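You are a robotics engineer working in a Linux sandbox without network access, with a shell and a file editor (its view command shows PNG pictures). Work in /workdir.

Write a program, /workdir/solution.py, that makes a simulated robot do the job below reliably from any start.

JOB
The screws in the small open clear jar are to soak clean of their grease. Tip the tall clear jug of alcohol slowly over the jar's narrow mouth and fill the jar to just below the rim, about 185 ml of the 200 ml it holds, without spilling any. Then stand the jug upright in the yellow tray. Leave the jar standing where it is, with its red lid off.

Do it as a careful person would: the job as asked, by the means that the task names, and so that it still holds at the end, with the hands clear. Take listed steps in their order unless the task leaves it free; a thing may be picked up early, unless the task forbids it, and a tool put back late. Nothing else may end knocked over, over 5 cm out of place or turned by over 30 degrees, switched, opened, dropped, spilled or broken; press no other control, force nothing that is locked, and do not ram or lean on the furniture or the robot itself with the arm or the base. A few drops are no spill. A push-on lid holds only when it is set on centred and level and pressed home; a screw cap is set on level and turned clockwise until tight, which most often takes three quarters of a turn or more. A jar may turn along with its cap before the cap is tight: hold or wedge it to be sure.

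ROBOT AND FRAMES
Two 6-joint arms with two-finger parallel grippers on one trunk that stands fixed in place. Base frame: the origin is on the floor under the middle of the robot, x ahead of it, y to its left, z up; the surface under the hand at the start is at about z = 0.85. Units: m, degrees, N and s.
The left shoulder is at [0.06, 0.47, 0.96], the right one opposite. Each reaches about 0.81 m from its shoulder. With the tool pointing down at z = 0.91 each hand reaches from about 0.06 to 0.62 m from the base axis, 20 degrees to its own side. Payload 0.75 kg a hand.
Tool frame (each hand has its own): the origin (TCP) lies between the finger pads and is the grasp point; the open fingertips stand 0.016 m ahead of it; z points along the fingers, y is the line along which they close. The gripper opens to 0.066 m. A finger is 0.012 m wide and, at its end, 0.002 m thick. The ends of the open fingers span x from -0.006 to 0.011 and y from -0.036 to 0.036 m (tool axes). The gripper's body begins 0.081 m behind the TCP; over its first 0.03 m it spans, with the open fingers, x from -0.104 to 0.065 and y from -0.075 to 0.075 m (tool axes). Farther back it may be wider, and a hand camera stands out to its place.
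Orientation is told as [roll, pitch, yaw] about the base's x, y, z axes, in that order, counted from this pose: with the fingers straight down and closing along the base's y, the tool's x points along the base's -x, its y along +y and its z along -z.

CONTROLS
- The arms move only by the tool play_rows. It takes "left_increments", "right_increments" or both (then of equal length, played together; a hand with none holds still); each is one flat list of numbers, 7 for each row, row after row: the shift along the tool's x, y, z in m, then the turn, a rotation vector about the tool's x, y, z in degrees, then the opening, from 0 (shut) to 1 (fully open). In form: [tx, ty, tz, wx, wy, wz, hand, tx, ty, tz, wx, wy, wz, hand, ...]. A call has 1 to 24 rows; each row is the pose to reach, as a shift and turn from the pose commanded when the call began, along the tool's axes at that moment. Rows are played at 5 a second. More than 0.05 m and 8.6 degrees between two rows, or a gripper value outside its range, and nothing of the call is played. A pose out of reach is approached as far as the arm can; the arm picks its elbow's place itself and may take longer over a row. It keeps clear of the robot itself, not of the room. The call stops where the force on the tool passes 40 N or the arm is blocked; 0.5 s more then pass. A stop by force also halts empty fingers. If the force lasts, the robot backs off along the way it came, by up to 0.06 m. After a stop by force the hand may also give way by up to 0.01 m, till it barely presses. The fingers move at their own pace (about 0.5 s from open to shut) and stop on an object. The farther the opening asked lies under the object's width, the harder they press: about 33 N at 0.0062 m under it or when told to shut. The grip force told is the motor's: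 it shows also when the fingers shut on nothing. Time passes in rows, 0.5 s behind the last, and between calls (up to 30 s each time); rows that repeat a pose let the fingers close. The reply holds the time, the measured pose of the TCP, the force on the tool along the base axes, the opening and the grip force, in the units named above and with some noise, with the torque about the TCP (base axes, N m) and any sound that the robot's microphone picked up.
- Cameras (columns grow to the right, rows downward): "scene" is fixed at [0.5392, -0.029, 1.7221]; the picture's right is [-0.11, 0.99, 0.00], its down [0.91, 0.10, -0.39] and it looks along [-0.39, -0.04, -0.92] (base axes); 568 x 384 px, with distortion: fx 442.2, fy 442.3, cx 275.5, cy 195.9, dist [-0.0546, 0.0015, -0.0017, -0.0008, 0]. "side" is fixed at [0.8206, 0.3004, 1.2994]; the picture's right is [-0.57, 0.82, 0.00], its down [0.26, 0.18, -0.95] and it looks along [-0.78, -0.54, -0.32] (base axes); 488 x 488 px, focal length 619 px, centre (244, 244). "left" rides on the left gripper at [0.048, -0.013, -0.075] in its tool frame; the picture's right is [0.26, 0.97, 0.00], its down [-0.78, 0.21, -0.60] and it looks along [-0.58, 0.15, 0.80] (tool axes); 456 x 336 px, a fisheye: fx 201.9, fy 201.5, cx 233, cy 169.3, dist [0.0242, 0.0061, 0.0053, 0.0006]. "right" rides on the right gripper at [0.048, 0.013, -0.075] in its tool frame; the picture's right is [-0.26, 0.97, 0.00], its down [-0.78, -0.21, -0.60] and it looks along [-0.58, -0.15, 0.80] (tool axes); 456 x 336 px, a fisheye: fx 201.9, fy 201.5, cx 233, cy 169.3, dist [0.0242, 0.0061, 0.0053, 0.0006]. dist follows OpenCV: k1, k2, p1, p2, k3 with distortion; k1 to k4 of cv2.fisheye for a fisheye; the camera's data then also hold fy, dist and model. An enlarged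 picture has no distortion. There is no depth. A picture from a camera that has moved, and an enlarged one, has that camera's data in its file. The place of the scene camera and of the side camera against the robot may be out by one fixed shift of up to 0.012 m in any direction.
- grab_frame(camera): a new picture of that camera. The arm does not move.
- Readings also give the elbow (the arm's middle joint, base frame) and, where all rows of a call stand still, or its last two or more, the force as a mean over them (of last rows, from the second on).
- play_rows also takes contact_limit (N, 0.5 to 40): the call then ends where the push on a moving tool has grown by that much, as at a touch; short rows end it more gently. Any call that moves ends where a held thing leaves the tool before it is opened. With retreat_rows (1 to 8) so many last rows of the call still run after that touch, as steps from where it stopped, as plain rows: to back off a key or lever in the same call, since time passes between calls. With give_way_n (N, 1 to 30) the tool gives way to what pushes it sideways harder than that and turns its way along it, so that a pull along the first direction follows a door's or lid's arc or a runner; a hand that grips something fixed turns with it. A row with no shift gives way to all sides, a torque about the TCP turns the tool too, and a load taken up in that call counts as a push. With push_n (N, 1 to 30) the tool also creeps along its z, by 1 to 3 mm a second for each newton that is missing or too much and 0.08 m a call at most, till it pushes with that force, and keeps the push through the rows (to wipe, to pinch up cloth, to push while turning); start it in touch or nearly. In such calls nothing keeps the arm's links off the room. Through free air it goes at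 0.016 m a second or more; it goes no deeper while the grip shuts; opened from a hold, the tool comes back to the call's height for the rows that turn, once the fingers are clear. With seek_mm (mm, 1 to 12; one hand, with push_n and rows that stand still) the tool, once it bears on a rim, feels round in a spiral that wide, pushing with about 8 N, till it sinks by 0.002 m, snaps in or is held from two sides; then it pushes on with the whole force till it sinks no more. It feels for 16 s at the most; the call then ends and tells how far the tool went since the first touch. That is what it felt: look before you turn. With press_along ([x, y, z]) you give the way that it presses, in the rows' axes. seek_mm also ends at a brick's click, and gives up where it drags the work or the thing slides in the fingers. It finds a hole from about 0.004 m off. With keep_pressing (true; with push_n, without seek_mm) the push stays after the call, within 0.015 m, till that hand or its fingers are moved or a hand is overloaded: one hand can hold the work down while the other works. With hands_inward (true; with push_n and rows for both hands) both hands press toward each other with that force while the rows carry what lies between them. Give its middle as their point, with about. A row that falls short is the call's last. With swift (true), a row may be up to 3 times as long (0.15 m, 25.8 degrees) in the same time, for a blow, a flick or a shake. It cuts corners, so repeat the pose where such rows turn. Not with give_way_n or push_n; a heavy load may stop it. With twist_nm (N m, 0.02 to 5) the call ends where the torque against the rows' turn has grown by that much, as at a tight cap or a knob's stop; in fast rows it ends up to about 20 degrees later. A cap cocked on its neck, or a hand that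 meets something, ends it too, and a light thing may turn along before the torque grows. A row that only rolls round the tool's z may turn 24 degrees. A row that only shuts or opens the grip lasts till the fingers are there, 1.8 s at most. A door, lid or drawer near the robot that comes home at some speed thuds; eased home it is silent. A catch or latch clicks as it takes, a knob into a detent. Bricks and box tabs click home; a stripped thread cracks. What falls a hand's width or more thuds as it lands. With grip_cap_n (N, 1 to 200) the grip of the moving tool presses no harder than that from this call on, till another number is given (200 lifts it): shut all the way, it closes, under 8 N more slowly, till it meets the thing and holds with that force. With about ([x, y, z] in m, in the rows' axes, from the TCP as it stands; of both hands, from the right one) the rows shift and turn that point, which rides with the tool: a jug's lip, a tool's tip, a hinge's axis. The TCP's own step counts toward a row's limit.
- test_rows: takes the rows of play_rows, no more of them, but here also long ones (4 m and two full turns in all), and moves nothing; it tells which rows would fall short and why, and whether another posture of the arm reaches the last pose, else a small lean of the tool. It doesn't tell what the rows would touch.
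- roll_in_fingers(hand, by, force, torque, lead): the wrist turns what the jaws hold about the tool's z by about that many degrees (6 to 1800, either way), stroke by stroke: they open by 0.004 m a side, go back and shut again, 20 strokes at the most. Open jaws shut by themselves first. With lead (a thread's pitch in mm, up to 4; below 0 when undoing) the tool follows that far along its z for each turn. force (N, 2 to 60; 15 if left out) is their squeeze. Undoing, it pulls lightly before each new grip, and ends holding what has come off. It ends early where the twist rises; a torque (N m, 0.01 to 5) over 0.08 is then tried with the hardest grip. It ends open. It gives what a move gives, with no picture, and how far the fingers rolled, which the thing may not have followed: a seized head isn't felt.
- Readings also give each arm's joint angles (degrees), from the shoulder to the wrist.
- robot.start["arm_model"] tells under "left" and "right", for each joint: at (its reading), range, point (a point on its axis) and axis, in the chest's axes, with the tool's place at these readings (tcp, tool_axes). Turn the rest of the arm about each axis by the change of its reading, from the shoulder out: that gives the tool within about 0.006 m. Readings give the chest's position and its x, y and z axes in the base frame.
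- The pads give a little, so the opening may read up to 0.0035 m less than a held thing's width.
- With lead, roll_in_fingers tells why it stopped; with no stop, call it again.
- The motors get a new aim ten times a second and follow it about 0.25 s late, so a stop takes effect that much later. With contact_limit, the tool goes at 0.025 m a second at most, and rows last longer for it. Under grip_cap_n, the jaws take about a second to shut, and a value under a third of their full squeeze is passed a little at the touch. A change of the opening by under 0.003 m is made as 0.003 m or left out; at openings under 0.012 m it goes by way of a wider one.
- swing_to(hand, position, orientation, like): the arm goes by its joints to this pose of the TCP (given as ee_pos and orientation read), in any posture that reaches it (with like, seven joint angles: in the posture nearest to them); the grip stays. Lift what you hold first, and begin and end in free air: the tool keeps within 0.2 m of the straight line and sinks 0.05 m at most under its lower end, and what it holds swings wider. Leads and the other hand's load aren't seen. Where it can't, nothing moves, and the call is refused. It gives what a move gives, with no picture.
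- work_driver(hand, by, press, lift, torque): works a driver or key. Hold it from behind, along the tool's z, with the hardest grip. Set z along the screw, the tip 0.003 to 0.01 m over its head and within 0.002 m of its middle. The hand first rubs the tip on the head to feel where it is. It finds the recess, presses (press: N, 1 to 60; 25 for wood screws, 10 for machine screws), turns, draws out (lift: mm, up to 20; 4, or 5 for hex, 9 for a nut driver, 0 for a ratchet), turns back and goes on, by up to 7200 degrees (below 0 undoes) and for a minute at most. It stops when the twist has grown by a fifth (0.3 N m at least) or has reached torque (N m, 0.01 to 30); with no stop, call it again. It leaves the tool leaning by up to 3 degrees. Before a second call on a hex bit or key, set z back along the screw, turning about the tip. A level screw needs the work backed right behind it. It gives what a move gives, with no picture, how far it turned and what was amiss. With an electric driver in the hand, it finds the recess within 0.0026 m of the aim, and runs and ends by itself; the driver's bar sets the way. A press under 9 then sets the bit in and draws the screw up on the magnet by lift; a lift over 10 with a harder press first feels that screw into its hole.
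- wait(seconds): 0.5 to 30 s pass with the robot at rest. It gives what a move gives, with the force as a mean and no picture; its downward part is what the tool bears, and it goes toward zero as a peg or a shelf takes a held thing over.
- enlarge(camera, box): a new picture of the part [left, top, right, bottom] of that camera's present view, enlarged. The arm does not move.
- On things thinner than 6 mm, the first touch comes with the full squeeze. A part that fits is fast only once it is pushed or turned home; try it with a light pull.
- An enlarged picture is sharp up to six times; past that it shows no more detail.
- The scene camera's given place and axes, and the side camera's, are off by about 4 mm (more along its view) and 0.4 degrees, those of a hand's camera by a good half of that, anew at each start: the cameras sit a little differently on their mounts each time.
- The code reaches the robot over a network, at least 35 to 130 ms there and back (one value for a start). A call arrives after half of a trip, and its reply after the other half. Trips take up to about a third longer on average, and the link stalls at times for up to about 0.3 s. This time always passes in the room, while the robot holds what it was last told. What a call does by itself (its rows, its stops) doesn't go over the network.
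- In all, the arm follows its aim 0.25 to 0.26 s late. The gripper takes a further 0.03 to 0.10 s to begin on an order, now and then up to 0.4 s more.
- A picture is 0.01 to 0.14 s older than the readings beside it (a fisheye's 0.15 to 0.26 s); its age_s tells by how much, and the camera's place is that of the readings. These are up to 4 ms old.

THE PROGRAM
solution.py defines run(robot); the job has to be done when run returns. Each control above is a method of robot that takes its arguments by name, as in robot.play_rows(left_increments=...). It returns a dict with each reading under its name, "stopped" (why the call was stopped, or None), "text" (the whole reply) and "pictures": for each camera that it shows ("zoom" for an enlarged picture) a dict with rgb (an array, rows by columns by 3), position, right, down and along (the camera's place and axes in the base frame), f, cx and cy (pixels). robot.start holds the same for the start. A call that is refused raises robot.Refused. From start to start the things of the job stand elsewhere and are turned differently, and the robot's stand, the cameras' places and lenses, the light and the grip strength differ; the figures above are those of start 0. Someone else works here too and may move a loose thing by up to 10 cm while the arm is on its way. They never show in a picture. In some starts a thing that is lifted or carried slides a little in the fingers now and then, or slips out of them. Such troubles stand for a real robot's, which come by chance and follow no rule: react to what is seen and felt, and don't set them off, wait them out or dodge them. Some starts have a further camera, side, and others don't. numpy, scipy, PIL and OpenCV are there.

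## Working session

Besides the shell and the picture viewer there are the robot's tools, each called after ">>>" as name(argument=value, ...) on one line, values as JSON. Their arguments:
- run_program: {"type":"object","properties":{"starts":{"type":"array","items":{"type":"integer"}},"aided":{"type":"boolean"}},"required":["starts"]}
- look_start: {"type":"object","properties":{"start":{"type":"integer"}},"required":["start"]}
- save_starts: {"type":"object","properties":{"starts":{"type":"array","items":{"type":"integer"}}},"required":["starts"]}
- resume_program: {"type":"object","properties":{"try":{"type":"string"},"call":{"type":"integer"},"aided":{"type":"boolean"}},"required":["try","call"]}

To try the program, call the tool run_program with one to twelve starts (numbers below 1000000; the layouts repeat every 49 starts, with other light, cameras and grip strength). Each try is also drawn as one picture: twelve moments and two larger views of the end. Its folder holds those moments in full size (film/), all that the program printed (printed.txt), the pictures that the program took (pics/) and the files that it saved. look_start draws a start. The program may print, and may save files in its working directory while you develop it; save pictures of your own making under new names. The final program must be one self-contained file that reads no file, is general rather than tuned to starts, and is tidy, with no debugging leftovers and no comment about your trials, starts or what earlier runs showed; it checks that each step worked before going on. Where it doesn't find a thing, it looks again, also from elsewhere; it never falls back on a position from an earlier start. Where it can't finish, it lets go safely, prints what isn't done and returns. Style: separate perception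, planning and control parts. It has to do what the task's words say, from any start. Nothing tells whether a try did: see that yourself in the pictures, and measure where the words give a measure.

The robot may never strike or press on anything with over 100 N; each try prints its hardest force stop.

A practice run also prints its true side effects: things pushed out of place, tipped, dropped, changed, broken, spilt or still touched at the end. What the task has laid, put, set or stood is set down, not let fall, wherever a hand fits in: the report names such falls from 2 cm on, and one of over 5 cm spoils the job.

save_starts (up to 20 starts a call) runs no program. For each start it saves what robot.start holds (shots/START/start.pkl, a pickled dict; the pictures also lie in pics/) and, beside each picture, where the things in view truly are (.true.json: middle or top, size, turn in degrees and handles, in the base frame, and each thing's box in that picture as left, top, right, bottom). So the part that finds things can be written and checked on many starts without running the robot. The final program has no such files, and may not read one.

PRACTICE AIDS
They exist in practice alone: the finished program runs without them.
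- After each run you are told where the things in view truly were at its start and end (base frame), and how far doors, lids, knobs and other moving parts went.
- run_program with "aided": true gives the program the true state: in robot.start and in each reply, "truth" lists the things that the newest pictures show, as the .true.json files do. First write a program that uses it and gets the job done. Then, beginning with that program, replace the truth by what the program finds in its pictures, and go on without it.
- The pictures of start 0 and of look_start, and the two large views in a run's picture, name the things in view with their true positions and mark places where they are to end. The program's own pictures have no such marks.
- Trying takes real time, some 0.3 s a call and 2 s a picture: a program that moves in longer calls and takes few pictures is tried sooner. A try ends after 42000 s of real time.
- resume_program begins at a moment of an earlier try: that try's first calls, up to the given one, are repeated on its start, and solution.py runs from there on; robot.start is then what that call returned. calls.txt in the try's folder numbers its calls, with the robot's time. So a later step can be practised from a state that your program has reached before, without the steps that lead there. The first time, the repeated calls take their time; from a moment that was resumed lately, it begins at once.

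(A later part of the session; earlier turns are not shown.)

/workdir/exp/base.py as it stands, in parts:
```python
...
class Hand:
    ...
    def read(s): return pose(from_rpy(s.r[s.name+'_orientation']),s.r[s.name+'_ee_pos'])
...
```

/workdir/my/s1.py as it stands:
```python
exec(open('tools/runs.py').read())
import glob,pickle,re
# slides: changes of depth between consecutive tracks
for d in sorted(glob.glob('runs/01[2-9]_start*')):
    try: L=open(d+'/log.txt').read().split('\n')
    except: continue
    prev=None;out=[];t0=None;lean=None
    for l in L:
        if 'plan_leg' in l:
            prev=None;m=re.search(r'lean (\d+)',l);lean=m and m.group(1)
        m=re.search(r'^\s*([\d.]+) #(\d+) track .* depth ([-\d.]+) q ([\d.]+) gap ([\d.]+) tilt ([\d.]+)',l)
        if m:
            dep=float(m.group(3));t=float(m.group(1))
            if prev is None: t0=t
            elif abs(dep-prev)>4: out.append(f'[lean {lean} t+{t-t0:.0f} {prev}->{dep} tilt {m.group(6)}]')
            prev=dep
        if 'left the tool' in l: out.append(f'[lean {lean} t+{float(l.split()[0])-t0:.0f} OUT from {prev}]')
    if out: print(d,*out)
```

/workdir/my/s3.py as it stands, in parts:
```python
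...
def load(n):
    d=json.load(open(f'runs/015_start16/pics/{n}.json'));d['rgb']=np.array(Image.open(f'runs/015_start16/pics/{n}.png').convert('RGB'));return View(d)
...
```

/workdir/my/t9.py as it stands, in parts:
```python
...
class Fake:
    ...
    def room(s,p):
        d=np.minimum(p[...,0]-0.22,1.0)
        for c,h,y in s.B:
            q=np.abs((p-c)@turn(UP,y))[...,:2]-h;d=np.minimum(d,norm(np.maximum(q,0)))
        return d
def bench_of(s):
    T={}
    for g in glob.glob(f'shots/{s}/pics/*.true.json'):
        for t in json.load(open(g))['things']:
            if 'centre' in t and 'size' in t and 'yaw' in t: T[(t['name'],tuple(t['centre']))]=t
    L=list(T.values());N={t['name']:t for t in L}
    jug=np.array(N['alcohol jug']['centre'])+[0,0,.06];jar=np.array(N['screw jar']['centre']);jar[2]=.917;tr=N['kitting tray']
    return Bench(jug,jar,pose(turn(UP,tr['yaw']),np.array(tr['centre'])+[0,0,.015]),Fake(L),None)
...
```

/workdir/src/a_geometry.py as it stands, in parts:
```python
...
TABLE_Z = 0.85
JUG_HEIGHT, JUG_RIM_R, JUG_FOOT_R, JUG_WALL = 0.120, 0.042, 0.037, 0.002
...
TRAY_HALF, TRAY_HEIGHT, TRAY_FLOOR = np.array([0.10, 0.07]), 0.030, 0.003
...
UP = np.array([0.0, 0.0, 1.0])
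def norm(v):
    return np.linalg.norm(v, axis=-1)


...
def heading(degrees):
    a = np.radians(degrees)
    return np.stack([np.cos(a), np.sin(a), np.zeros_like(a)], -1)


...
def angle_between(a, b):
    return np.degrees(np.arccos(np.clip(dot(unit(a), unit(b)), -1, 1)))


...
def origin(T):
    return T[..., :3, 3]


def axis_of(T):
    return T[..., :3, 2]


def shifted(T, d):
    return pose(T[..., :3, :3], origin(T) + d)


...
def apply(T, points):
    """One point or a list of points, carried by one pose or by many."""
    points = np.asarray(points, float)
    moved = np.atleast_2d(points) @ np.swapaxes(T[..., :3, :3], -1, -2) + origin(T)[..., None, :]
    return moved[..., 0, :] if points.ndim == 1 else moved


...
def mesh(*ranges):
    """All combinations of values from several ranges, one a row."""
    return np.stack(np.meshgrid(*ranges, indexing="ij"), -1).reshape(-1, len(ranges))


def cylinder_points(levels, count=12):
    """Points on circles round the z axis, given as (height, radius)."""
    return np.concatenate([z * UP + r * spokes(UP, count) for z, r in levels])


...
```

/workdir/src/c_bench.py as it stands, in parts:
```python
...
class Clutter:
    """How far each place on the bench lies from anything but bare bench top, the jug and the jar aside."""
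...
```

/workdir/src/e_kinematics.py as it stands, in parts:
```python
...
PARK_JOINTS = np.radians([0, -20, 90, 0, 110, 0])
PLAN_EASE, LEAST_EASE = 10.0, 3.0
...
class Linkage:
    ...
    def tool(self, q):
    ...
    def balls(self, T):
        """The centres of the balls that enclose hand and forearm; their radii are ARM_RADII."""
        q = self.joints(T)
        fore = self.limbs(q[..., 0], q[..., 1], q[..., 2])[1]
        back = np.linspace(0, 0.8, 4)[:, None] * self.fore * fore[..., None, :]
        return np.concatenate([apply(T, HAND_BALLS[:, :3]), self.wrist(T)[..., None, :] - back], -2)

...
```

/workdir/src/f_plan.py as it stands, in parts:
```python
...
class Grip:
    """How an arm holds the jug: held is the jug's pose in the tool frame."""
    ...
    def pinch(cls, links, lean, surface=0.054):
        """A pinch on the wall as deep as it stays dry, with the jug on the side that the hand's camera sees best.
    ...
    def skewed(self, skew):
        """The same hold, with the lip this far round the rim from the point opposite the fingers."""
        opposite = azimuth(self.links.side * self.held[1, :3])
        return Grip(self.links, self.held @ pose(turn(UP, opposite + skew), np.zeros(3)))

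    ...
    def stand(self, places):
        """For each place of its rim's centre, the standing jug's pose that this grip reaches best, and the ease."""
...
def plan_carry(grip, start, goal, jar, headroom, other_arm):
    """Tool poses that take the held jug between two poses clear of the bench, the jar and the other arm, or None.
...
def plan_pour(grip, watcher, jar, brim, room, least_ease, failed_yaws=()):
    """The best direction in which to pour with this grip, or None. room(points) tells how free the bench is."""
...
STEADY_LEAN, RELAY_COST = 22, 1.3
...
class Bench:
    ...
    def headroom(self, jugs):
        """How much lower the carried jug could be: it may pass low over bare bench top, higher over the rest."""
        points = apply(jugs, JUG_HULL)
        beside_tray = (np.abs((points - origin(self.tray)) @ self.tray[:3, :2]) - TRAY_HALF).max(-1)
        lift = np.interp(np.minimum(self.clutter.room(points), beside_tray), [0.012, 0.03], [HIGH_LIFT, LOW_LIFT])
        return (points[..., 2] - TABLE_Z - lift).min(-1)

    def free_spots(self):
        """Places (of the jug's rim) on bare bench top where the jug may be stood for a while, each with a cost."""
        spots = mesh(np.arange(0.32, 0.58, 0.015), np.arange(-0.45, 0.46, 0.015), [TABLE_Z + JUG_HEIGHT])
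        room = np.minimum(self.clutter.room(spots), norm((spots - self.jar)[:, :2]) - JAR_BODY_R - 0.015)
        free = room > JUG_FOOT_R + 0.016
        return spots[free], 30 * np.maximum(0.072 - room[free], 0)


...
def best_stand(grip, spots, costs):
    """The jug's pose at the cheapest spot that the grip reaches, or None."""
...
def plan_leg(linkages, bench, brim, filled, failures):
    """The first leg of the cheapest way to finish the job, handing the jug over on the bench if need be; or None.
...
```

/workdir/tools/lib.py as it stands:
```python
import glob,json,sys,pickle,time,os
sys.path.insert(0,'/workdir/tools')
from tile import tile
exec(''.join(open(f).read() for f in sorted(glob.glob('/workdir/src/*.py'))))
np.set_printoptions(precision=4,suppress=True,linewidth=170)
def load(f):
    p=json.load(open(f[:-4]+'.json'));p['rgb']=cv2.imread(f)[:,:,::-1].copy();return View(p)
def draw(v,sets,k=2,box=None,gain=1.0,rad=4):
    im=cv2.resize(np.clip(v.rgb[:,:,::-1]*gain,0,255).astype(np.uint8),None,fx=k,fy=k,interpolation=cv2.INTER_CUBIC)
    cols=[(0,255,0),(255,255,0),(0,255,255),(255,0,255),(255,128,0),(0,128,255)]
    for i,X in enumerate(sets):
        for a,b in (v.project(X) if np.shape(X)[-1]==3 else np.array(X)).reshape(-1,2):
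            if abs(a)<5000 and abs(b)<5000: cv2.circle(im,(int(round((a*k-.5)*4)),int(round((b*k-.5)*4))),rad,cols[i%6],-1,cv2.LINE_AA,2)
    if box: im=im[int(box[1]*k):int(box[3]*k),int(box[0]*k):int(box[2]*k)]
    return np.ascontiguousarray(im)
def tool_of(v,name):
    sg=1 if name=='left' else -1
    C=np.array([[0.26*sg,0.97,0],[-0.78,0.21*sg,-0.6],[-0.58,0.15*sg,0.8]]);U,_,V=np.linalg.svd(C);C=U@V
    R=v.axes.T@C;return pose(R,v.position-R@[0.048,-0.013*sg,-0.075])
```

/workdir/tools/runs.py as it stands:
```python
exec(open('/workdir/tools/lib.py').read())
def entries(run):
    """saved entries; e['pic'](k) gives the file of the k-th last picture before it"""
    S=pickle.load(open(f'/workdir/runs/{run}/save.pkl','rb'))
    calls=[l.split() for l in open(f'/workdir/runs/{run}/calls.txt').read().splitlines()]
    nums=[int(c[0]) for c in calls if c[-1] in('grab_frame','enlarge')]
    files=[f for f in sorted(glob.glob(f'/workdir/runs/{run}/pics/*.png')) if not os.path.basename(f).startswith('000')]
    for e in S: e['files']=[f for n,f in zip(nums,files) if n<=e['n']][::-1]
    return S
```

View /workdir/my/a.png

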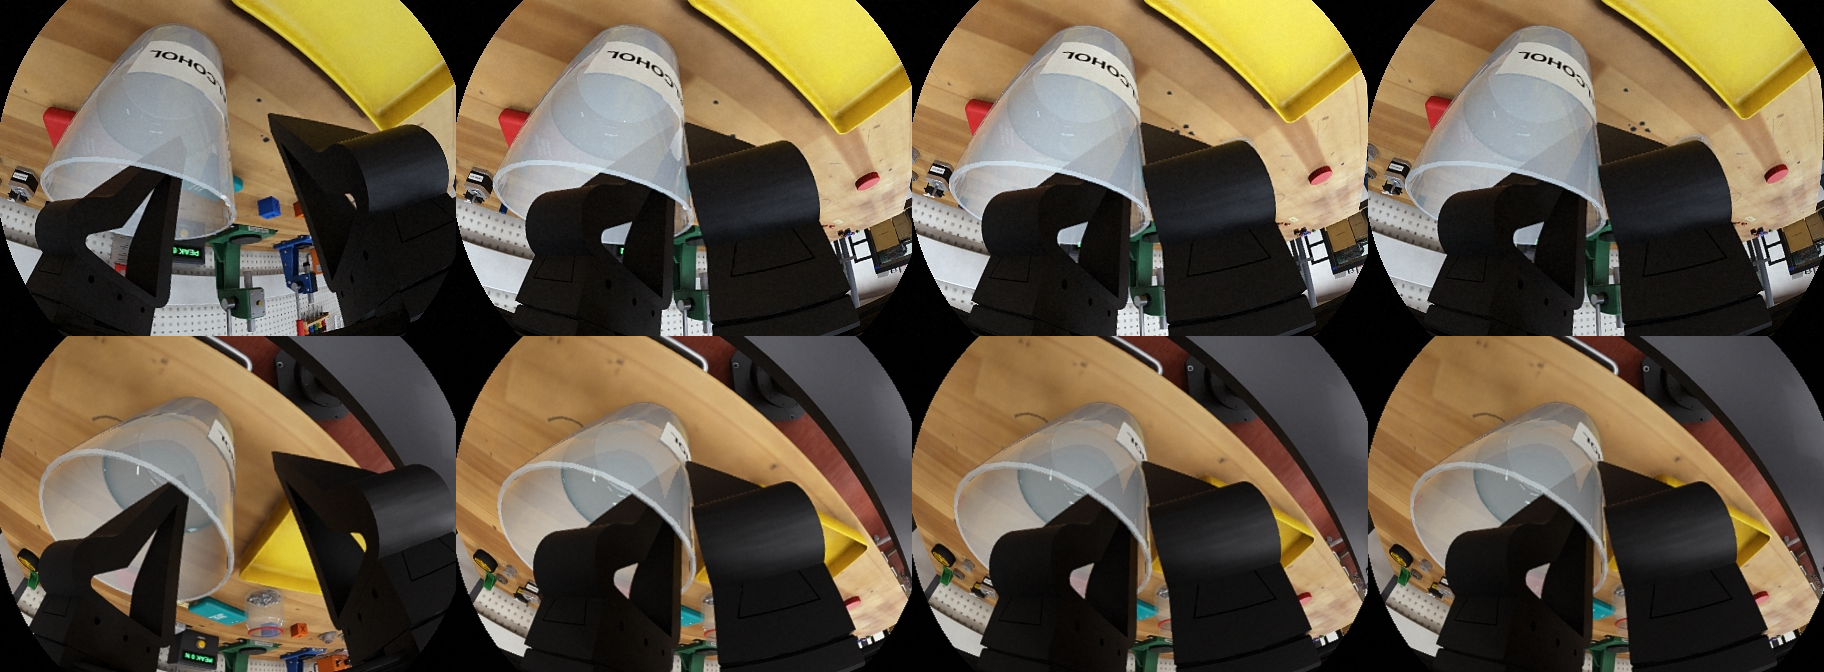

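```bash
cd /workdir && sed -i 's/runs\/01\[2-9\]_start\*/runs\/0[012][0-9]_start*/' my/s1.py && python my/s1.py; for r in 009_start2 009_start9 010_start102 015_start28 016_start10 017_start17 019_start28; do echo == $r; cat runs/$r/printed.txt | cut -c1-200 | head -5; grep -B6 -A2 -m1 -E "left the tool|no longer in the fingers" runs/$r/log.txt | cut -c1-190; done; ls runs | sed 's/_.*//' | uniq -c | tr '\n' ' '
```

```text
runs/008_start4 [lean 0 t+9 33.5->27.0 tilt 28.4]
runs/009_start0 [lean 20 t+4 25.1->34.8 tilt 3.4] [lean 20 t+20 32.3->25.1 tilt 42.9] [lean 20 t+26 25.0->29.8 tilt 52.2] [lean 20 t+30 29.8->25.0 tilt 26.9] [lean 20 t+4 29.3->36.8 tilt 2.0] [lean 20 t+8 36.8->29.7 tilt 27.3] [lean 20 t+8 37.2->30.1 tilt 26.4] [lean 20 t+43 29.2->33.2 tilt 0.6]
runs/009_start12 [lean 0 t+65 32.3->26.3 tilt 27.0] [lean 0 t+78 26.3->20.8 tilt 15.5]
== 009_start2
Starting again, because the jug has slid in the fingers
Starting again, because the jug has slid in the fingers
Starting again, because the jug has slid in the fingers
Starting again, because the jug has slid in the fingers
y", line 1550, in g
129.6 #105 fit_jug [-0.7  0.4  7. ] lean 0.9 q 0.57 (0.08s)
130.7 #106 follow right n 2 err [-0.2 -0.7 -1.1] 0.1 ease 32 z 0.9583 (0.01s)
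130.7 #107 fit_jug [ 0.3 -1.1 10.1] lean 0.3 q 0.52 (0.08s)
133.6 #110 search_held_jug [  4.3   5.7 -18.5] q 0.51 (0.19s)
133.6 #110 track centre [ -5.8 -38.2 -15.3] axis [-0.496 -0.002 -0.869] depth 16.2 q 0.51 gap 0.0036 tilt 0.7 2 (0.24s)
133.6 #111 track centre [ -5.8 -38.1 -15.3] axis [-0.495 -0.001 -0.869] depth 16.2 q 0.51 gap 0.0036 tilt 0.7 2 (0.06s)
136.3 #112 follow SETBACK the right arm was stopped (stopped in row 6 (right hand): the held thing left the tool; the commanded pose is now the measured one)
136.3 #112 set_down SETBACK the right arm was stopped (stopped in row 6 (right hand): the held thing left the tool; the commanded pose is now the measured one)
136.3 #112 Traceback (most recent call last):
== 009_start9
Starting again, because the two cameras do not agree that the lip is over the jar
Starting again, because the two cameras do not agree that the lip is over the jar
Starting again, because the two cameras do not agree that the lip is over the jar
Starting again, because the two cameras do not agree that the lip is over the jar
Starting again, because the two cameras do not agree that the lip is over the jar
587.2 #439 search_held_jug [2.6 4.4 1.4] q 0.51 (0.10s)
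587.2 #439 track centre [ -5.7 -41.5 -31.5] axis [-0.171 -0.017 -0.985] depth 32.7 q 0.51 gap 0.0039 tilt 1.0 2 (0.13s)
589.1 #440 follow right n 5 err [ -1.9  -1.2 -12.2] 1.3 ease 32 z 0.9557 (0.02s)
589.1 #441 track centre [ -5.5 -41.7 -31.4] axis [-0.17  -0.021 -0.985] depth 32.8 q 0.51 gap 0.0039 tilt 1.5 2 (0.03s)
591.6 #442 follow right n 8 err [-0.4  0.8  2.3] 0.4 ease 26 z 0.9958 (0.01s)
591.6 #443 track centre [ -5.2 -41.6 -31.3] axis [-0.167 -0.022 -0.986] depth 32.6 q 0.49 gap 0.0039 tilt 1.1 2 (0.03s)
595.6 #444 follow SETBACK the right arm was stopped (stopped in row 11 (right hand): the held thing left the tool; the commanded pose is now the measured one)
595.6 #444 take_places SETBACK the right arm was stopped (stopped in row 11 (right hand): the held thing left the tool; the commanded pose is now the measured one)
595.6 #445 search_held_jug [-19.    9.1 -46.8] q 0.23 (0.10s)
== 010_start102
Starting again, because the right arm was stopped (stopped in row 6 (right hand): the held thing left the tool; the commanded pose is now the measured one)
the measured one)

During handling of the above exception, another exception occurred:

 18.5 #16 search_held_jug [1.7 2.8 2.4] q 0.58 (0.12s)
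 18.5 #16 track centre [  0.5 -40.7 -26.7] axis [-0.02  -0.005 -1.   ] depth 26.9 q 0.58 gap 0.0027 tilt 2.6 2 (0.15s)
 20.3 #17 follow right n 5 err [-1.9 -1.2 -7. ] 1.4 ease 45 z 0.9629 (0.00s)
 20.3 #18 track centre [  0.6 -40.7 -26.6] axis [-0.02  -0.005 -1.   ] depth 26.8 q 0.58 gap 0.0027 tilt 3.3 3 (0.03s)
 22.5 #19 follow right n 7 err [0.1 1.  0.1] 0.1 ease 39 z 0.9951 (0.00s)
 22.5 #20 track centre [  0.6 -40.7 -26.5] axis [-0.02  -0.005 -1.   ] depth 26.7 q 0.57 gap 0.0027 tilt 3.3 3 (0.03s)
 25.1 #21 follow SETBACK the right arm was stopped (stopped in row 6 (right hand): the held thing left the tool; the commanded pose is now the measured one)
 25.1 #21 take_places SETBACK the right arm was stopped (stopped in row 6 (right hand): the held thing left the tool; the commanded pose is now the measured one)
 25.1 #22 search_held_jug [-10.2  -4.4 -45.3] q 0.21 (0.12s)
== 015_start28
A step failed, because the left arm was stopped (stopped in row 6 (left hand): the held thing left the tool; the commanded pose is now the measured one)
A step failed, because the jug is not where it stood
Pouring from another direction, because the cameras do not agree that the lip is over the jar
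Pouring from another direction, because the level in the jar does not rise
A step failed, because the jug has slid too far in the fingers
 69.1 #54 track centre [ -1.9  39.2 -21.4] axis [-0.481  0.014 -0.877] depth 20.3 q 0.51 gap 0.0051 tilt 1.5 2 (0.16s)
 71.0 #55 follow left n 5 err [ 2.6  2.7 -7.6] 1.3 ease 25 z 0.9864 F 11 (0.01s)
 71.0 #56 track centre [ -1.7  39.3 -21.1] axis [-0.469  0.024 -0.883] depth 20.4 q 0.52 gap 0.005 tilt 0.8 1 (0.03s)
 72.1 #57 follow left n 2 err [ 1.8  1.7 -0.5] 0.6 ease 23 z 0.9938 F 11 (0.00s)
 72.1 #58 track centre [ -1.7  39.4 -21. ] axis [-0.468  0.025 -0.884] depth 20.3 q 0.53 gap 0.005 tilt 0.6 1 (0.03s)
 72.1 #59 track centre [ -1.7  39.4 -21. ] axis [-0.468  0.025 -0.884] depth 20.3 q 0.53 gap 0.005 tilt 0.6 1 (0.03s)
 75.0 #60 follow SETBACK the left arm was stopped (stopped in row 6 (left hand): the held thing left the tool; the commanded pose is now the measured one)
 77.2 #61 follow left n 8 err [-0.2 -0.1  8.5] 1.5 ease 32 z 1.0793 F 8 (0.19s)
 78.8 #62 follow left n 5 err [0.4 0.2 1.7] 0.4 ease 33 z 1.1426 F 8 (0.11s)
== 016_start10
A step failed, because the left arm was stopped (stopped in row 8 (left hand): the held thing left the tool; the commanded pose is now the measured one)
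Not as asked: the jug slipped out of the fingers, and alcohol may have been spilt.
 70.6 #57 track centre [ -3.2  38.  -28.6] axis [-0.29   0.033 -0.956] depth 29.6 q 0.58 gap 0.0046 tilt 2.0  (0.03s)
 71.9 #58 follow left n 3 err [-1.3 -0.  -2.5] 0.2 ease 24 z 0.9767 F 12 (0.00s)
 71.9 #59 track centre [ -3.2  38.  -28.7] axis [-0.289  0.033 -0.957] depth 29.7 q 0.57 gap 0.0046 tilt 2.0  (0.03s)
 72.9 #60 follow left n 2 err [-1.1 -0.2 -0.6] 0.2 ease 23 z 0.9798 F 12 (0.00s)
 72.9 #61 track centre [ -3.2  38.  -28.7] axis [-0.289  0.034 -0.957] depth 29.6 q 0.57 gap 0.0046 tilt 1.9  (0.03s)
 72.9 #62 track centre [ -3.2  38.  -28.7] axis [-0.289  0.034 -0.957] depth 29.6 q 0.57 gap 0.0046 tilt 1.9  (0.03s)
 76.2 #63 follow SETBACK the left arm was stopped (stopped in row 8 (left hand): the held thing left the tool; the commanded pose is now the measured one)
 78.6 #64 follow left n 9 err [ 0.5 -0.3  7. ] 1.1 ease 40 z 1.0727 F 14 (0.02s)
 80.2 #65 follow left n 5 err [0.1 0.9 2.4] 0.2 ease 40 z 1.1328 F 7 (0.00s)
== 017_start17
A step failed, because the left arm was stopped (stopped in row 8 (left hand): the held thing left the tool; the commanded pose is now the measured one)
A step failed, because the left arm was stopped (stopped in row 14 (left hand): the held thing left the tool; the commanded pose is now the measured one)
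A step failed, because the jug is not where it stood
A step failed, because the jug has slid too far in the fingers
A step failed, because the jug has slid too far in the fingers
 26.8 #19 track centre [ -3.3  39.9 -21.1] axis [-0.474  0.041 -0.879] depth 21.8 q 0.53 gap 0.0072 tilt 2.2 3 (0.13s)
 28.6 #20 follow left n 5 err [-1.7  2.6 -9.2] 0.9 ease 25 z 0.9611 F 12 (0.00s)
 28.6 #21 track centre [ -3.6  39.7 -21.3] axis [-0.472  0.035 -0.881] depth 21.9 q 0.53 gap 0.0072 tilt 1.7 2 (0.02s)
 29.9 #22 follow left n 2 err [ 0.7  1.  -2.8] 0.2 ease 26 z 0.9673 F 11 (0.00s)
 29.9 #23 track centre [ -3.5  39.7 -21.4] axis [-0.471  0.034 -0.881] depth 21.9 q 0.52 gap 0.007 tilt 1.7 2 (0.02s)
 29.9 #24 track centre [ -3.5  39.7 -21.5] axis [-0.471  0.033 -0.882] depth 22.0 q 0.52 gap 0.007 tilt 1.8 2 (0.02s)
 33.3 #25 follow SETBACK the left arm was stopped (stopped in row 8 (left hand): the held thing left the tool; the commanded pose is now the measured one)
 35.6 #26 follow left n 8 err [-1.2  0.5 11.2] 1.3 ease 27 z 1.0804 F 9 (0.02s)
 37.4 #27 follow left n 6 err [-2.1 -0.6  3.2] 0.5 ease 27 z 1.1461 F 8 (0.01s)
== 019_start28
A step failed, because the jug has slid too far in the fingers
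A step failed, because the left arm was stopped (stopped in row 14 (left hand): the held thing left the tool; the commanded pose is now the measured one)
A step failed, because no camera shows the jug
A step failed, because no camera shows the jug
A step failed, because no camera shows the jug
110.9 #88 track centre [ -2.2  38.1 -26. ] axis [-0.489  0.019 -0.872] depth 24.5 q 0.54 gap 0.0066 tilt 1.4 1 (0.64s)
113.3 #89 follow left n 5 err [ 1.2  3.2 -9.6] 1.3 ease 25 z 0.9812 F 13 (0.01s)
113.3 #90 track centre [ -2.1  38.3 -25.7] axis [-0.485  0.024 -0.874] depth 24.4 q 0.55 gap 0.0066 tilt 0.9 1 (0.03s)
114.4 #91 follow left n 2 err [ 1.5  1.8 -3.1] 0.8 ease 23 z 0.9876 F 12 (0.01s)
114.4 #92 track centre [ -2.   38.4 -25.7] axis [-0.484  0.025 -0.875] depth 24.5 q 0.56 gap 0.0066 tilt 0.9 0 (0.03s)
114.4 #93 track centre [ -2.   38.4 -25.8] axis [-0.484  0.025 -0.875] depth 24.5 q 0.55 gap 0.0066 tilt 0.9 0 (0.03s)
118.8 #94 follow SETBACK the left arm was stopped (stopped in row 14 (left hand): the held thing left the tool; the commanded pose is now the measured one)
121.0 #95 follow left n 8 err [-0.4  0.6  4.1] 0.9 ease 40 z 1.1181 F 10 (0.26s)
122.7 #96 follow left n 5 err [1.  0.4 1.9] 0.7 ease 49 z 1.1656 F 8 (0.13s)
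      1 003       1 004       1 005       2 006       6 007       4 008       8 009      12 010      12 011      12 012       1 013       1 014      12 015      12 016      12 017      12 018      12 019      12 020      10 021 Traceback (most recent call last):
  File "/workdir/my/s1.py", line 17, in <module>
    if 'left the tool' in l: out.append(f'[lean {lean} t+{float(l.split()[0])-t0:.0f} OUT from {prev}]')
                                                          ~~~~~^^^^^^^^^^^^^^
ValueError: could not convert string to float: '<run_path>.Setback:'
```

```bash
cd /workdir && sed -i 's/runs\/0\[012\]\[0-9\]_start\*/runs\/0[12][0-9]_start*/; s/if .left the tool. in l:/if "left the tool" in l and " follow " in l:/' my/s1.py && python my/s1.py | cut -c1-260; for r in 015_start28 016_start10 017_start17; do echo == $r; cat runs/$r/printed.txt | cut -c1-150 | tail -2; done; cat my/t9.py | tail -22
```

```text
runs/010_start102 [lean 0 t+7 OUT from 26.7]
runs/010_start4 [lean 0 t+43 31.0->25.3 tilt 27.8] [lean 0 t+55 25.3->21.2 tilt 14.7]
runs/010_start445 [lean 0 t+10 30.3->26.0 tilt 30.9]
runs/010_start494 [lean 0 t+9 34.5->17.4 tilt 28.2] [lean 0 t+14 17.6->12.3 tilt 1.1] [lean 0 t+16 12.3->5.4 tilt 0.2] [lean 0 t+11 34.2->26.6 tilt 28.6]
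runs/010_start543 [lean 0 t+57 34.7->30.2 tilt 1.6]
runs/011_start102 [lean 0 t+11 27.6->20.5 tilt 30.6]
runs/011_start9 [lean 10 t+12 29.0->22.5 tilt 26.8]
runs/012_start2 [lean 0 t+8 32.7->15.1 tilt 4.7]
runs/012_start38 [lean 30 t+3 26.0->20.8 tilt 11.6]
runs/012_start4 [lean 0 t+2 32.9->15.7 tilt 0.7] [lean 0 t+8 33.1->-6.8 tilt 6.7] [lean 0 t+56 32.6->25.7 tilt 26.8] [lean 0 t+71 25.6->18.8 tilt 48.7]
runs/012_start7 [lean 0 t+2 24.0->9.3 tilt 0.8]
runs/015_start1 [lean 20 t+2 27.2->16.5 tilt 3.7]
runs/015_start28 [lean 30 t+6 OUT from 20.3] [lean 0 t+54 27.6->23.3 tilt 62.7] [lean 0 t+120 17.4->11.2 tilt 35.0]
runs/015_start5 [lean 0 t+8 34.6->28.1 tilt 13.2] [lean 0 t+13 28.1->23.6 tilt 29.4] [lean 0 t+25 23.6->18.5 tilt 46.9]
runs/016_start10 [lean 20 t+8 OUT from 29.6]
runs/016_start13 [lean 0 t+9 32.0->10.6 tilt 14.7] [lean 0 t+46 35.6->31.4 tilt 31.1] [lean 0 t+58 31.4->24.4 tilt 0.8]
runs/016_start17 [lean 0 t+2 20.3->7.8 tilt 0.7] [lean 0 t+2 32.7->19.9 tilt 1.8] [lean 0 t+56 21.3->16.7 tilt 26.1] [lean 0 t+159 14.1->7.9 tilt 0.5]
runs/016_start22 [lean 0 t+2 28.5->15.6 tilt 2.1] [lean 0 t+82 14.5->9.2 tilt 22.6] [lean 0 t+62 31.7->26.7 tilt 27.9] [lean 0 t+83 27.0->22.3 tilt 58.9] [lean 0 t+89 22.3->16.5 tilt 65.8]
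runs/016_start23 [lean 0 t+3 25.0->20.2 tilt 3.4] [lean 0 t+8 20.2->-2.6 tilt 7.2] [lean 0 t+2 27.4->13.9 tilt 1.9] [lean 0 t+55 14.0->6.6 tilt 12.7]
runs/016_start26 [lean 0 t+52 23.1->18.1 tilt 10.4]
runs/016_start34 [lean 20 t+3 28.4->18.7 tilt 12.0] [lean 20 t+5 18.7->13.1 tilt 2.0] [lean 20 t+9 13.2->-3.4 tilt 6.1] [lean 10 t+20 30.4->23.8 tilt 25.4] [lean 10 t+56 20.0->14.5 tilt 26.7] [lean 10 t+80 14.2->7.1 tilt 27.9] [lean 10 t+99 26.6->19.9 tilt 11.
runs/017_start17 [lean 30 t+6 OUT from 22.0] [lean 30 t+9 OUT from 21.8] [lean 10 t+3 32.7->13.2 tilt 0.8] [lean 10 t+2 30.4->11.5 tilt 2.0]
runs/017_start22 [lean 0 t+2 29.2->16.6 tilt 2.6] [lean 0 t+9 16.5->-8.5 tilt 14.8] [lean 0 t+46 21.3->14.7 tilt 28.6]
runs/017_start26 [lean 0 t+19 25.4->20.0 tilt 37.9] [lean 0 t+40 19.5->13.1 tilt 28.0] [lean 0 t+51 13.1->2.3 tilt 13.8]
runs/017_start36 [lean 20 t+0 -22.5->-31.6 tilt 13.3] [lean 20 t+4 -31.6->-37.2 tilt 11.1]
runs/018_start24 [lean 20 t+56 28.1->23.5 tilt 5.8]
runs/018_start34 [lean 20 t+9 25.2->-3.2 tilt 3.3] [lean 0 t+31 32.0->26.1 tilt 42.8]
runs/019_start17 [lean 0 t+66 27.1->22.5 tilt 12.0]
runs/019_start26 [lean 0 t+7 28.0->22.3 tilt 20.7] [lean 0 t+10 22.3->17.8 tilt 27.6] [lean 0 t+37 17.8->10.9 tilt 60.9]
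runs/019_start28 [lean 20 t+2 29.1->13.6 tilt 5.8] [lean 30 t+8 OUT from 24.5]
runs/019_start34 [lean 0 t+65 28.1->20.5 tilt 17.5]
runs/020_start26 [lean 0 t+2 28.5->12.5 tilt 0.8] [lean 0 t+9 27.4->17.3 tilt 27.4] [lean 0 t+34 17.6->6.2 tilt 62.2]
== 015_start28
A step failed, because the jug has slid too far in the fingers
Done: the jar holds about 186 ml (reckoned, not seen) and the jug stands in the tray.
== 016_start10
A step failed, because the left arm was stopped (stopped in row 8 (left hand): the held thing left the tool; the commanded pose is now the measured on
Not as asked: the jug slipped out of the fingers, and alcohol may have been spilt.
== 017_start17
Pouring from another direction, because the cameras do not agree on where the lip is
Not as asked: the jug slipped out of the fingers, and alcohol may have been spilt.
    b=bench_of(s);filled=False;out=[];t0=time.time()
    hov=lambda j: shifted(j,-b.headroom(j)*UP)
    for k in range(6):
        leg=plan_leg(list(LK.values()),b,52,filled,Counter())
        if leg is None: out.append('NONE');break
        g=Grip.pinch(LK[leg.name],leg.lean);o=LK['left' if leg.name=='right' else 'right'];park=o.balls(o.tool(PARK_JOINTS))
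        J,e=g.stand(b.jug);J=hov(J[0]);g=Grip.pinch(LK[leg.name],min(leg.lean,STEADY_LEAN));txt=f'{leg.name[0].upper()}{leg.lean} c{leg.cost:.1f} e{e[0]:.0f}'
        if leg.pours:
            P=plan_pour(g,o,b.jar,52,b.clutter.room,LEAST_EASE);filled=True
            T=g.tool(J);g=g.skewed(P.skew);J=T@g.held
            eye=apply(P.watch,o.camera)-b.jar
            w1=plan_carry(g,J,P.stage,b.jar,b.headroom,park);A=approach_pose(standing(b.jar),P.yaw,52)
            w2=plan_carry(g,P.stage,A,b.jar,b.headroom,o.balls(P.watch))
            w3=plan_carry(g,pouring_pose(standing(b.jar),P.yaw,68,70,0.004),P.stage,b.jar,b.headroom,o.balls(P.watch))
            tl=np.linspace(50,82,8);PJ=pouring_pose(standing(b.jar),P.yaw,tl,52);rate=np.degrees(np.abs(np.diff(g.links.joints(g.tool(PJ)),axis=0))).max()/(tl[1]-tl[0])
            txt+=f' pour c{P.cost:.1f} sk{P.skew} el{elb(g,A)}/{elb(g,PJ)} r{rate:.1f} eye {wrapped(azimuth(eye)-P.yaw):.0f}/{norm(eye):.2f} '+''.join(desc(g,w) for w in(w1,w2,w3));J=P.stage
        G=best_stand(g,*tray_spots(b.tray)) if leg.to_tray else best_stand(g,b.free_spots()[0],leg.spot_costs)
        w=plan_carry(g,J,hov(G),b.jar,b.headroom,park)
        txt+=(' tray' if leg.to_tray else ' spot %.2f,%.2f'%(*origin(G)[:2],))+f' e{g.ease(G):.0f}'+desc(g,w)
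        out.append(txt);b.jug=origin(G)
        if leg.to_tray: break
    print(s,' | '.join(out),'t %.1f'%(time.time()-t0),flush=True)
```

```bash
cd /workdir && ls shots | sort -n | tr '\n' ' '; nproc; ls shots/0/pics; python - <<'P'
import json
t=json.load(open('/workdir/shots/0/pics/000_scene.true.json'))
for x in t['things']: print(x['name'],x.get('centre'),x.get('size'),x.get('yaw'))
P
```

```text
0 1 2 3 4 5 6 7 8 9 10 11 12 13 14 15 16 17 18 19 20 21 22 23 24 25 26 27 28 29 30 31 32 33 34 35 36 37 38 2
000_left.json
000_left.png
000_left.true.json
000_right.json
000_right.png
000_right.true.json
000_scene.json
000_scene.png
000_scene.true.json
000_side.json
000_side.png
000_side.true.json
alcohol jug [0.435, -0.108, 0.91] [0.084, 0.082, 0.12] 132.0
screw jar [0.347, 0.03, 0.891] [0.066, 0.066, 0.083] -93.0
kitting tray floor None [0.176, 0.116] -90.0
kitting tray [0.275, -0.119, 0.865] [0.2, 0.14, 0.03] -90.0
lid [0.35, 0.25, 0.857] [0.056, 0.056, 0.015] -90.0
test cube [0.55, 0.1, 0.865] [0.03, 0.03, 0.03] -80.0
power bank [0.55, -0.27, 0.86] [0.062, 0.11, 0.02] 10.0
test cube [0.58, 0.03, 0.865] [0.03, 0.03, 0.03] -105.0
power bank [0.56, -0.12, 0.86] [0.062, 0.11, 0.02] -10.0
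battery drawer [0.39, -0.321, 0.743] None None
hub bearing [0.58, 0.275, 0.875] None None
```

>>> save_starts(starts=[39,40,41,42,43,44,45,46,47,48])

```text
shots/39: start.pkl, pics/000_scene.true.json, pics/000_right.true.json, pics/000_left.true.json, pics/000_side.true.json
shots/40: start.pkl, pics/000_scene.true.json, pics/000_right.true.json, pics/000_left.true.json, pics/000_side.true.json
shots/41: start.pkl, pics/000_scene.true.json, pics/000_right.true.json, pics/000_left.true.json, pics/000_side.true.json
shots/42: start.pkl, pics/000_scene.true.json, pics/000_right.true.json, pics/000_left.true.json, pics/000_side.true.json
shots/43: start.pkl, pics/000_scene.true.json, pics/000_right.true.json, pics/000_left.true.json, pics/000_side.true.json
shots/44: start.pkl, pics/000_scene.true.json, pics/000_right.true.json, pics/000_left.true.json, pics/000_side.true.json
shots/45: start.pkl, pics/000_scene.true.json, pics/000_right.true.json, pics/000_left.true.json, pics/000_side.true.json
shots/46: start.pkl, pics/000_scene.true.json, pics/000_right.true.json, pics/000_left.true.json, pics/000_side.true.json
shots/47: start.pkl, pics/000_scene.true.json, pics/000_right.true.json, pics/000_left.true.json, pics/000_side.true.json
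shots/48: start.pkl, pics/000_scene.true.json, pics/000_right.true.json, pics/000_left.true.json, pics/000_side.true.json
```

```bash
cd /workdir && cat > my/r1.py <<'E'
# risk along the planned carries, drawn from above
exec(open('my/t9.py').read().split("if __name__")[0])
def real_bench(s):
    b=bench_of(s)
    for d in sorted(glob.glob('runs/0*_start*'),reverse=True):
        if int(d.split('start')[-1])%49==s:
            f=[x for x in sorted(glob.glob(d+'/pics/*_scene.png')) if '/000_' not in x]
            if f:
                T=int(d.split('start')[-1])
                if T!=s: continue
                b.clutter=Clutter(load(f[0]),b.jug,b.jar);b.real=True;return b
    b.real=False
    return b
def true_risk(b,jugs):
    pts=apply(jugs,cylinder_points([(-JUG_HEIGHT,JUG_FOOT_R)],16))
    h=pts[...,2].min(-1)-TABLE_Z;t=angle_between(axis_of(jugs),UP)
    bt=(np.abs((pts-origin(b.tray))@b.tray[:3,:2])-TRAY_HALF).max(-1)
    over=(np.minimum(b.clutter.room(pts),bt).min(-1)<0.004)
    return np.clip(np.clip((h-0.028)/0.05,0,1)+np.clip((t-6)/20,0,1)+over,0,1)
def px(p): return np.stack([(0.55-p[...,1])*420,(0.70-p[...,0])*420],-1)
def canvas(b):
    g=mesh(0.70-np.arange(220)/420,0.55-np.arange(462)/420,[0.85])
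    im=np.where((b.clutter.room(g)>0.001).reshape(220,462,1),np.uint8([235,235,235]),np.uint8([150,150,150]))
    im=np.ascontiguousarray(im)
    c=apply(b.tray,np.array([[1,1,0],[1,-1,0],[-1,-1,0],[-1,1,0]])*np.append(TRAY_HALF,0))
    cv2.polylines(im,[np.int32(px(c))],True,(0,190,230),2)
    cv2.circle(im,tuple(np.int32(px(b.jar))),14,(0,0,200),1);cv2.circle(im,tuple(np.int32(px(b.jug))),16,(200,100,0),1)
    return im
def account(b,im,jugs):
    f=apply(jugs,-JUG_HEIGHT*UP);r=true_risk(b,jugs);ds=norm(np.diff(f,axis=0))
    for p,q,x in zip(px(f[:-1]),px(f[1:]),r[1:]): cv2.line(im,tuple(np.int32(p)),tuple(np.int32(q)),(0,int(170*(1-x)),int(255*x)),2)
    return ds.sum(),(ds*r[1:]).sum()
E
cat > my/r2.py <<'E'
exec(open('my/r1.py').read())
ims=[];tot=[]
for s in map(int,sys.argv[1:]):
    b=real_bench(s);im=canvas(b);hov=lambda j: shifted(j,-b.headroom(j)*UP);txt='';R=0
    for k in range(4):
        leg=plan_leg(list(LK.values()),b,52,False,Counter())
        if leg is None: break
        g=Grip.pinch(LK[leg.name],leg.lean);o=LK['left' if leg.name=='right' else 'right'];park=o.balls(o.tool(PARK_JOINTS))
        J,e=g.stand(b.jug);J=hov(J[0]);g=Grip.pinch(LK[leg.name],min(leg.lean,STEADY_LEAN))
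        if leg.pours:
            P=plan_pour(g,o,b.jar,52,b.clutter.room,LEAST_EASE)
            T=g.tool(J);g=g.skewed(P.skew);J=T@g.held;G=P.stage
            cv2.arrowedLine(im,tuple(np.int32(px(b.jar-0.07*heading(P.yaw)))),tuple(np.int32(px(b.jar))),(200,0,200),1)
        else:
            G=hov(best_stand(g,b.free_spots()[0],leg.spot_costs))
        w=plan_carry(g,J,G,b.jar,b.headroom,park)
        L,r=account(b,im,w@g.held) if w is not None else (9,9);R+=r
        txt+=f' {leg.name[0].upper()}{leg.lean} {L*100:.0f}/{r*100:.0f}'
        if leg.pours: break
        b.jug=origin(G)*[1,1,0]+[0,0,.97]
    cv2.putText(im,f'{s}{"" if b.real else "*"}:{txt}',(4,214),0,0.5,(0,0,0),1,cv2.LINE_AA);ims.append(im);tot.append(R)
print(np.mean(tot))
while len(ims)%4: ims.append(ims[0]*0)
cv2.imwrite(os.environ.get('OUT','my/a.png'),np.vstack([np.hstack(ims[i:i+4]) for i in range(0,len(ims),4)]))
E
(OUT=my/b.png timeout 550 python my/r2.py $(seq 0 24) &) ; timeout 550 python my/r2.py $(seq 25 48); sleep 15
```

```text
0.24160733972610296
0.2932129668196794
```

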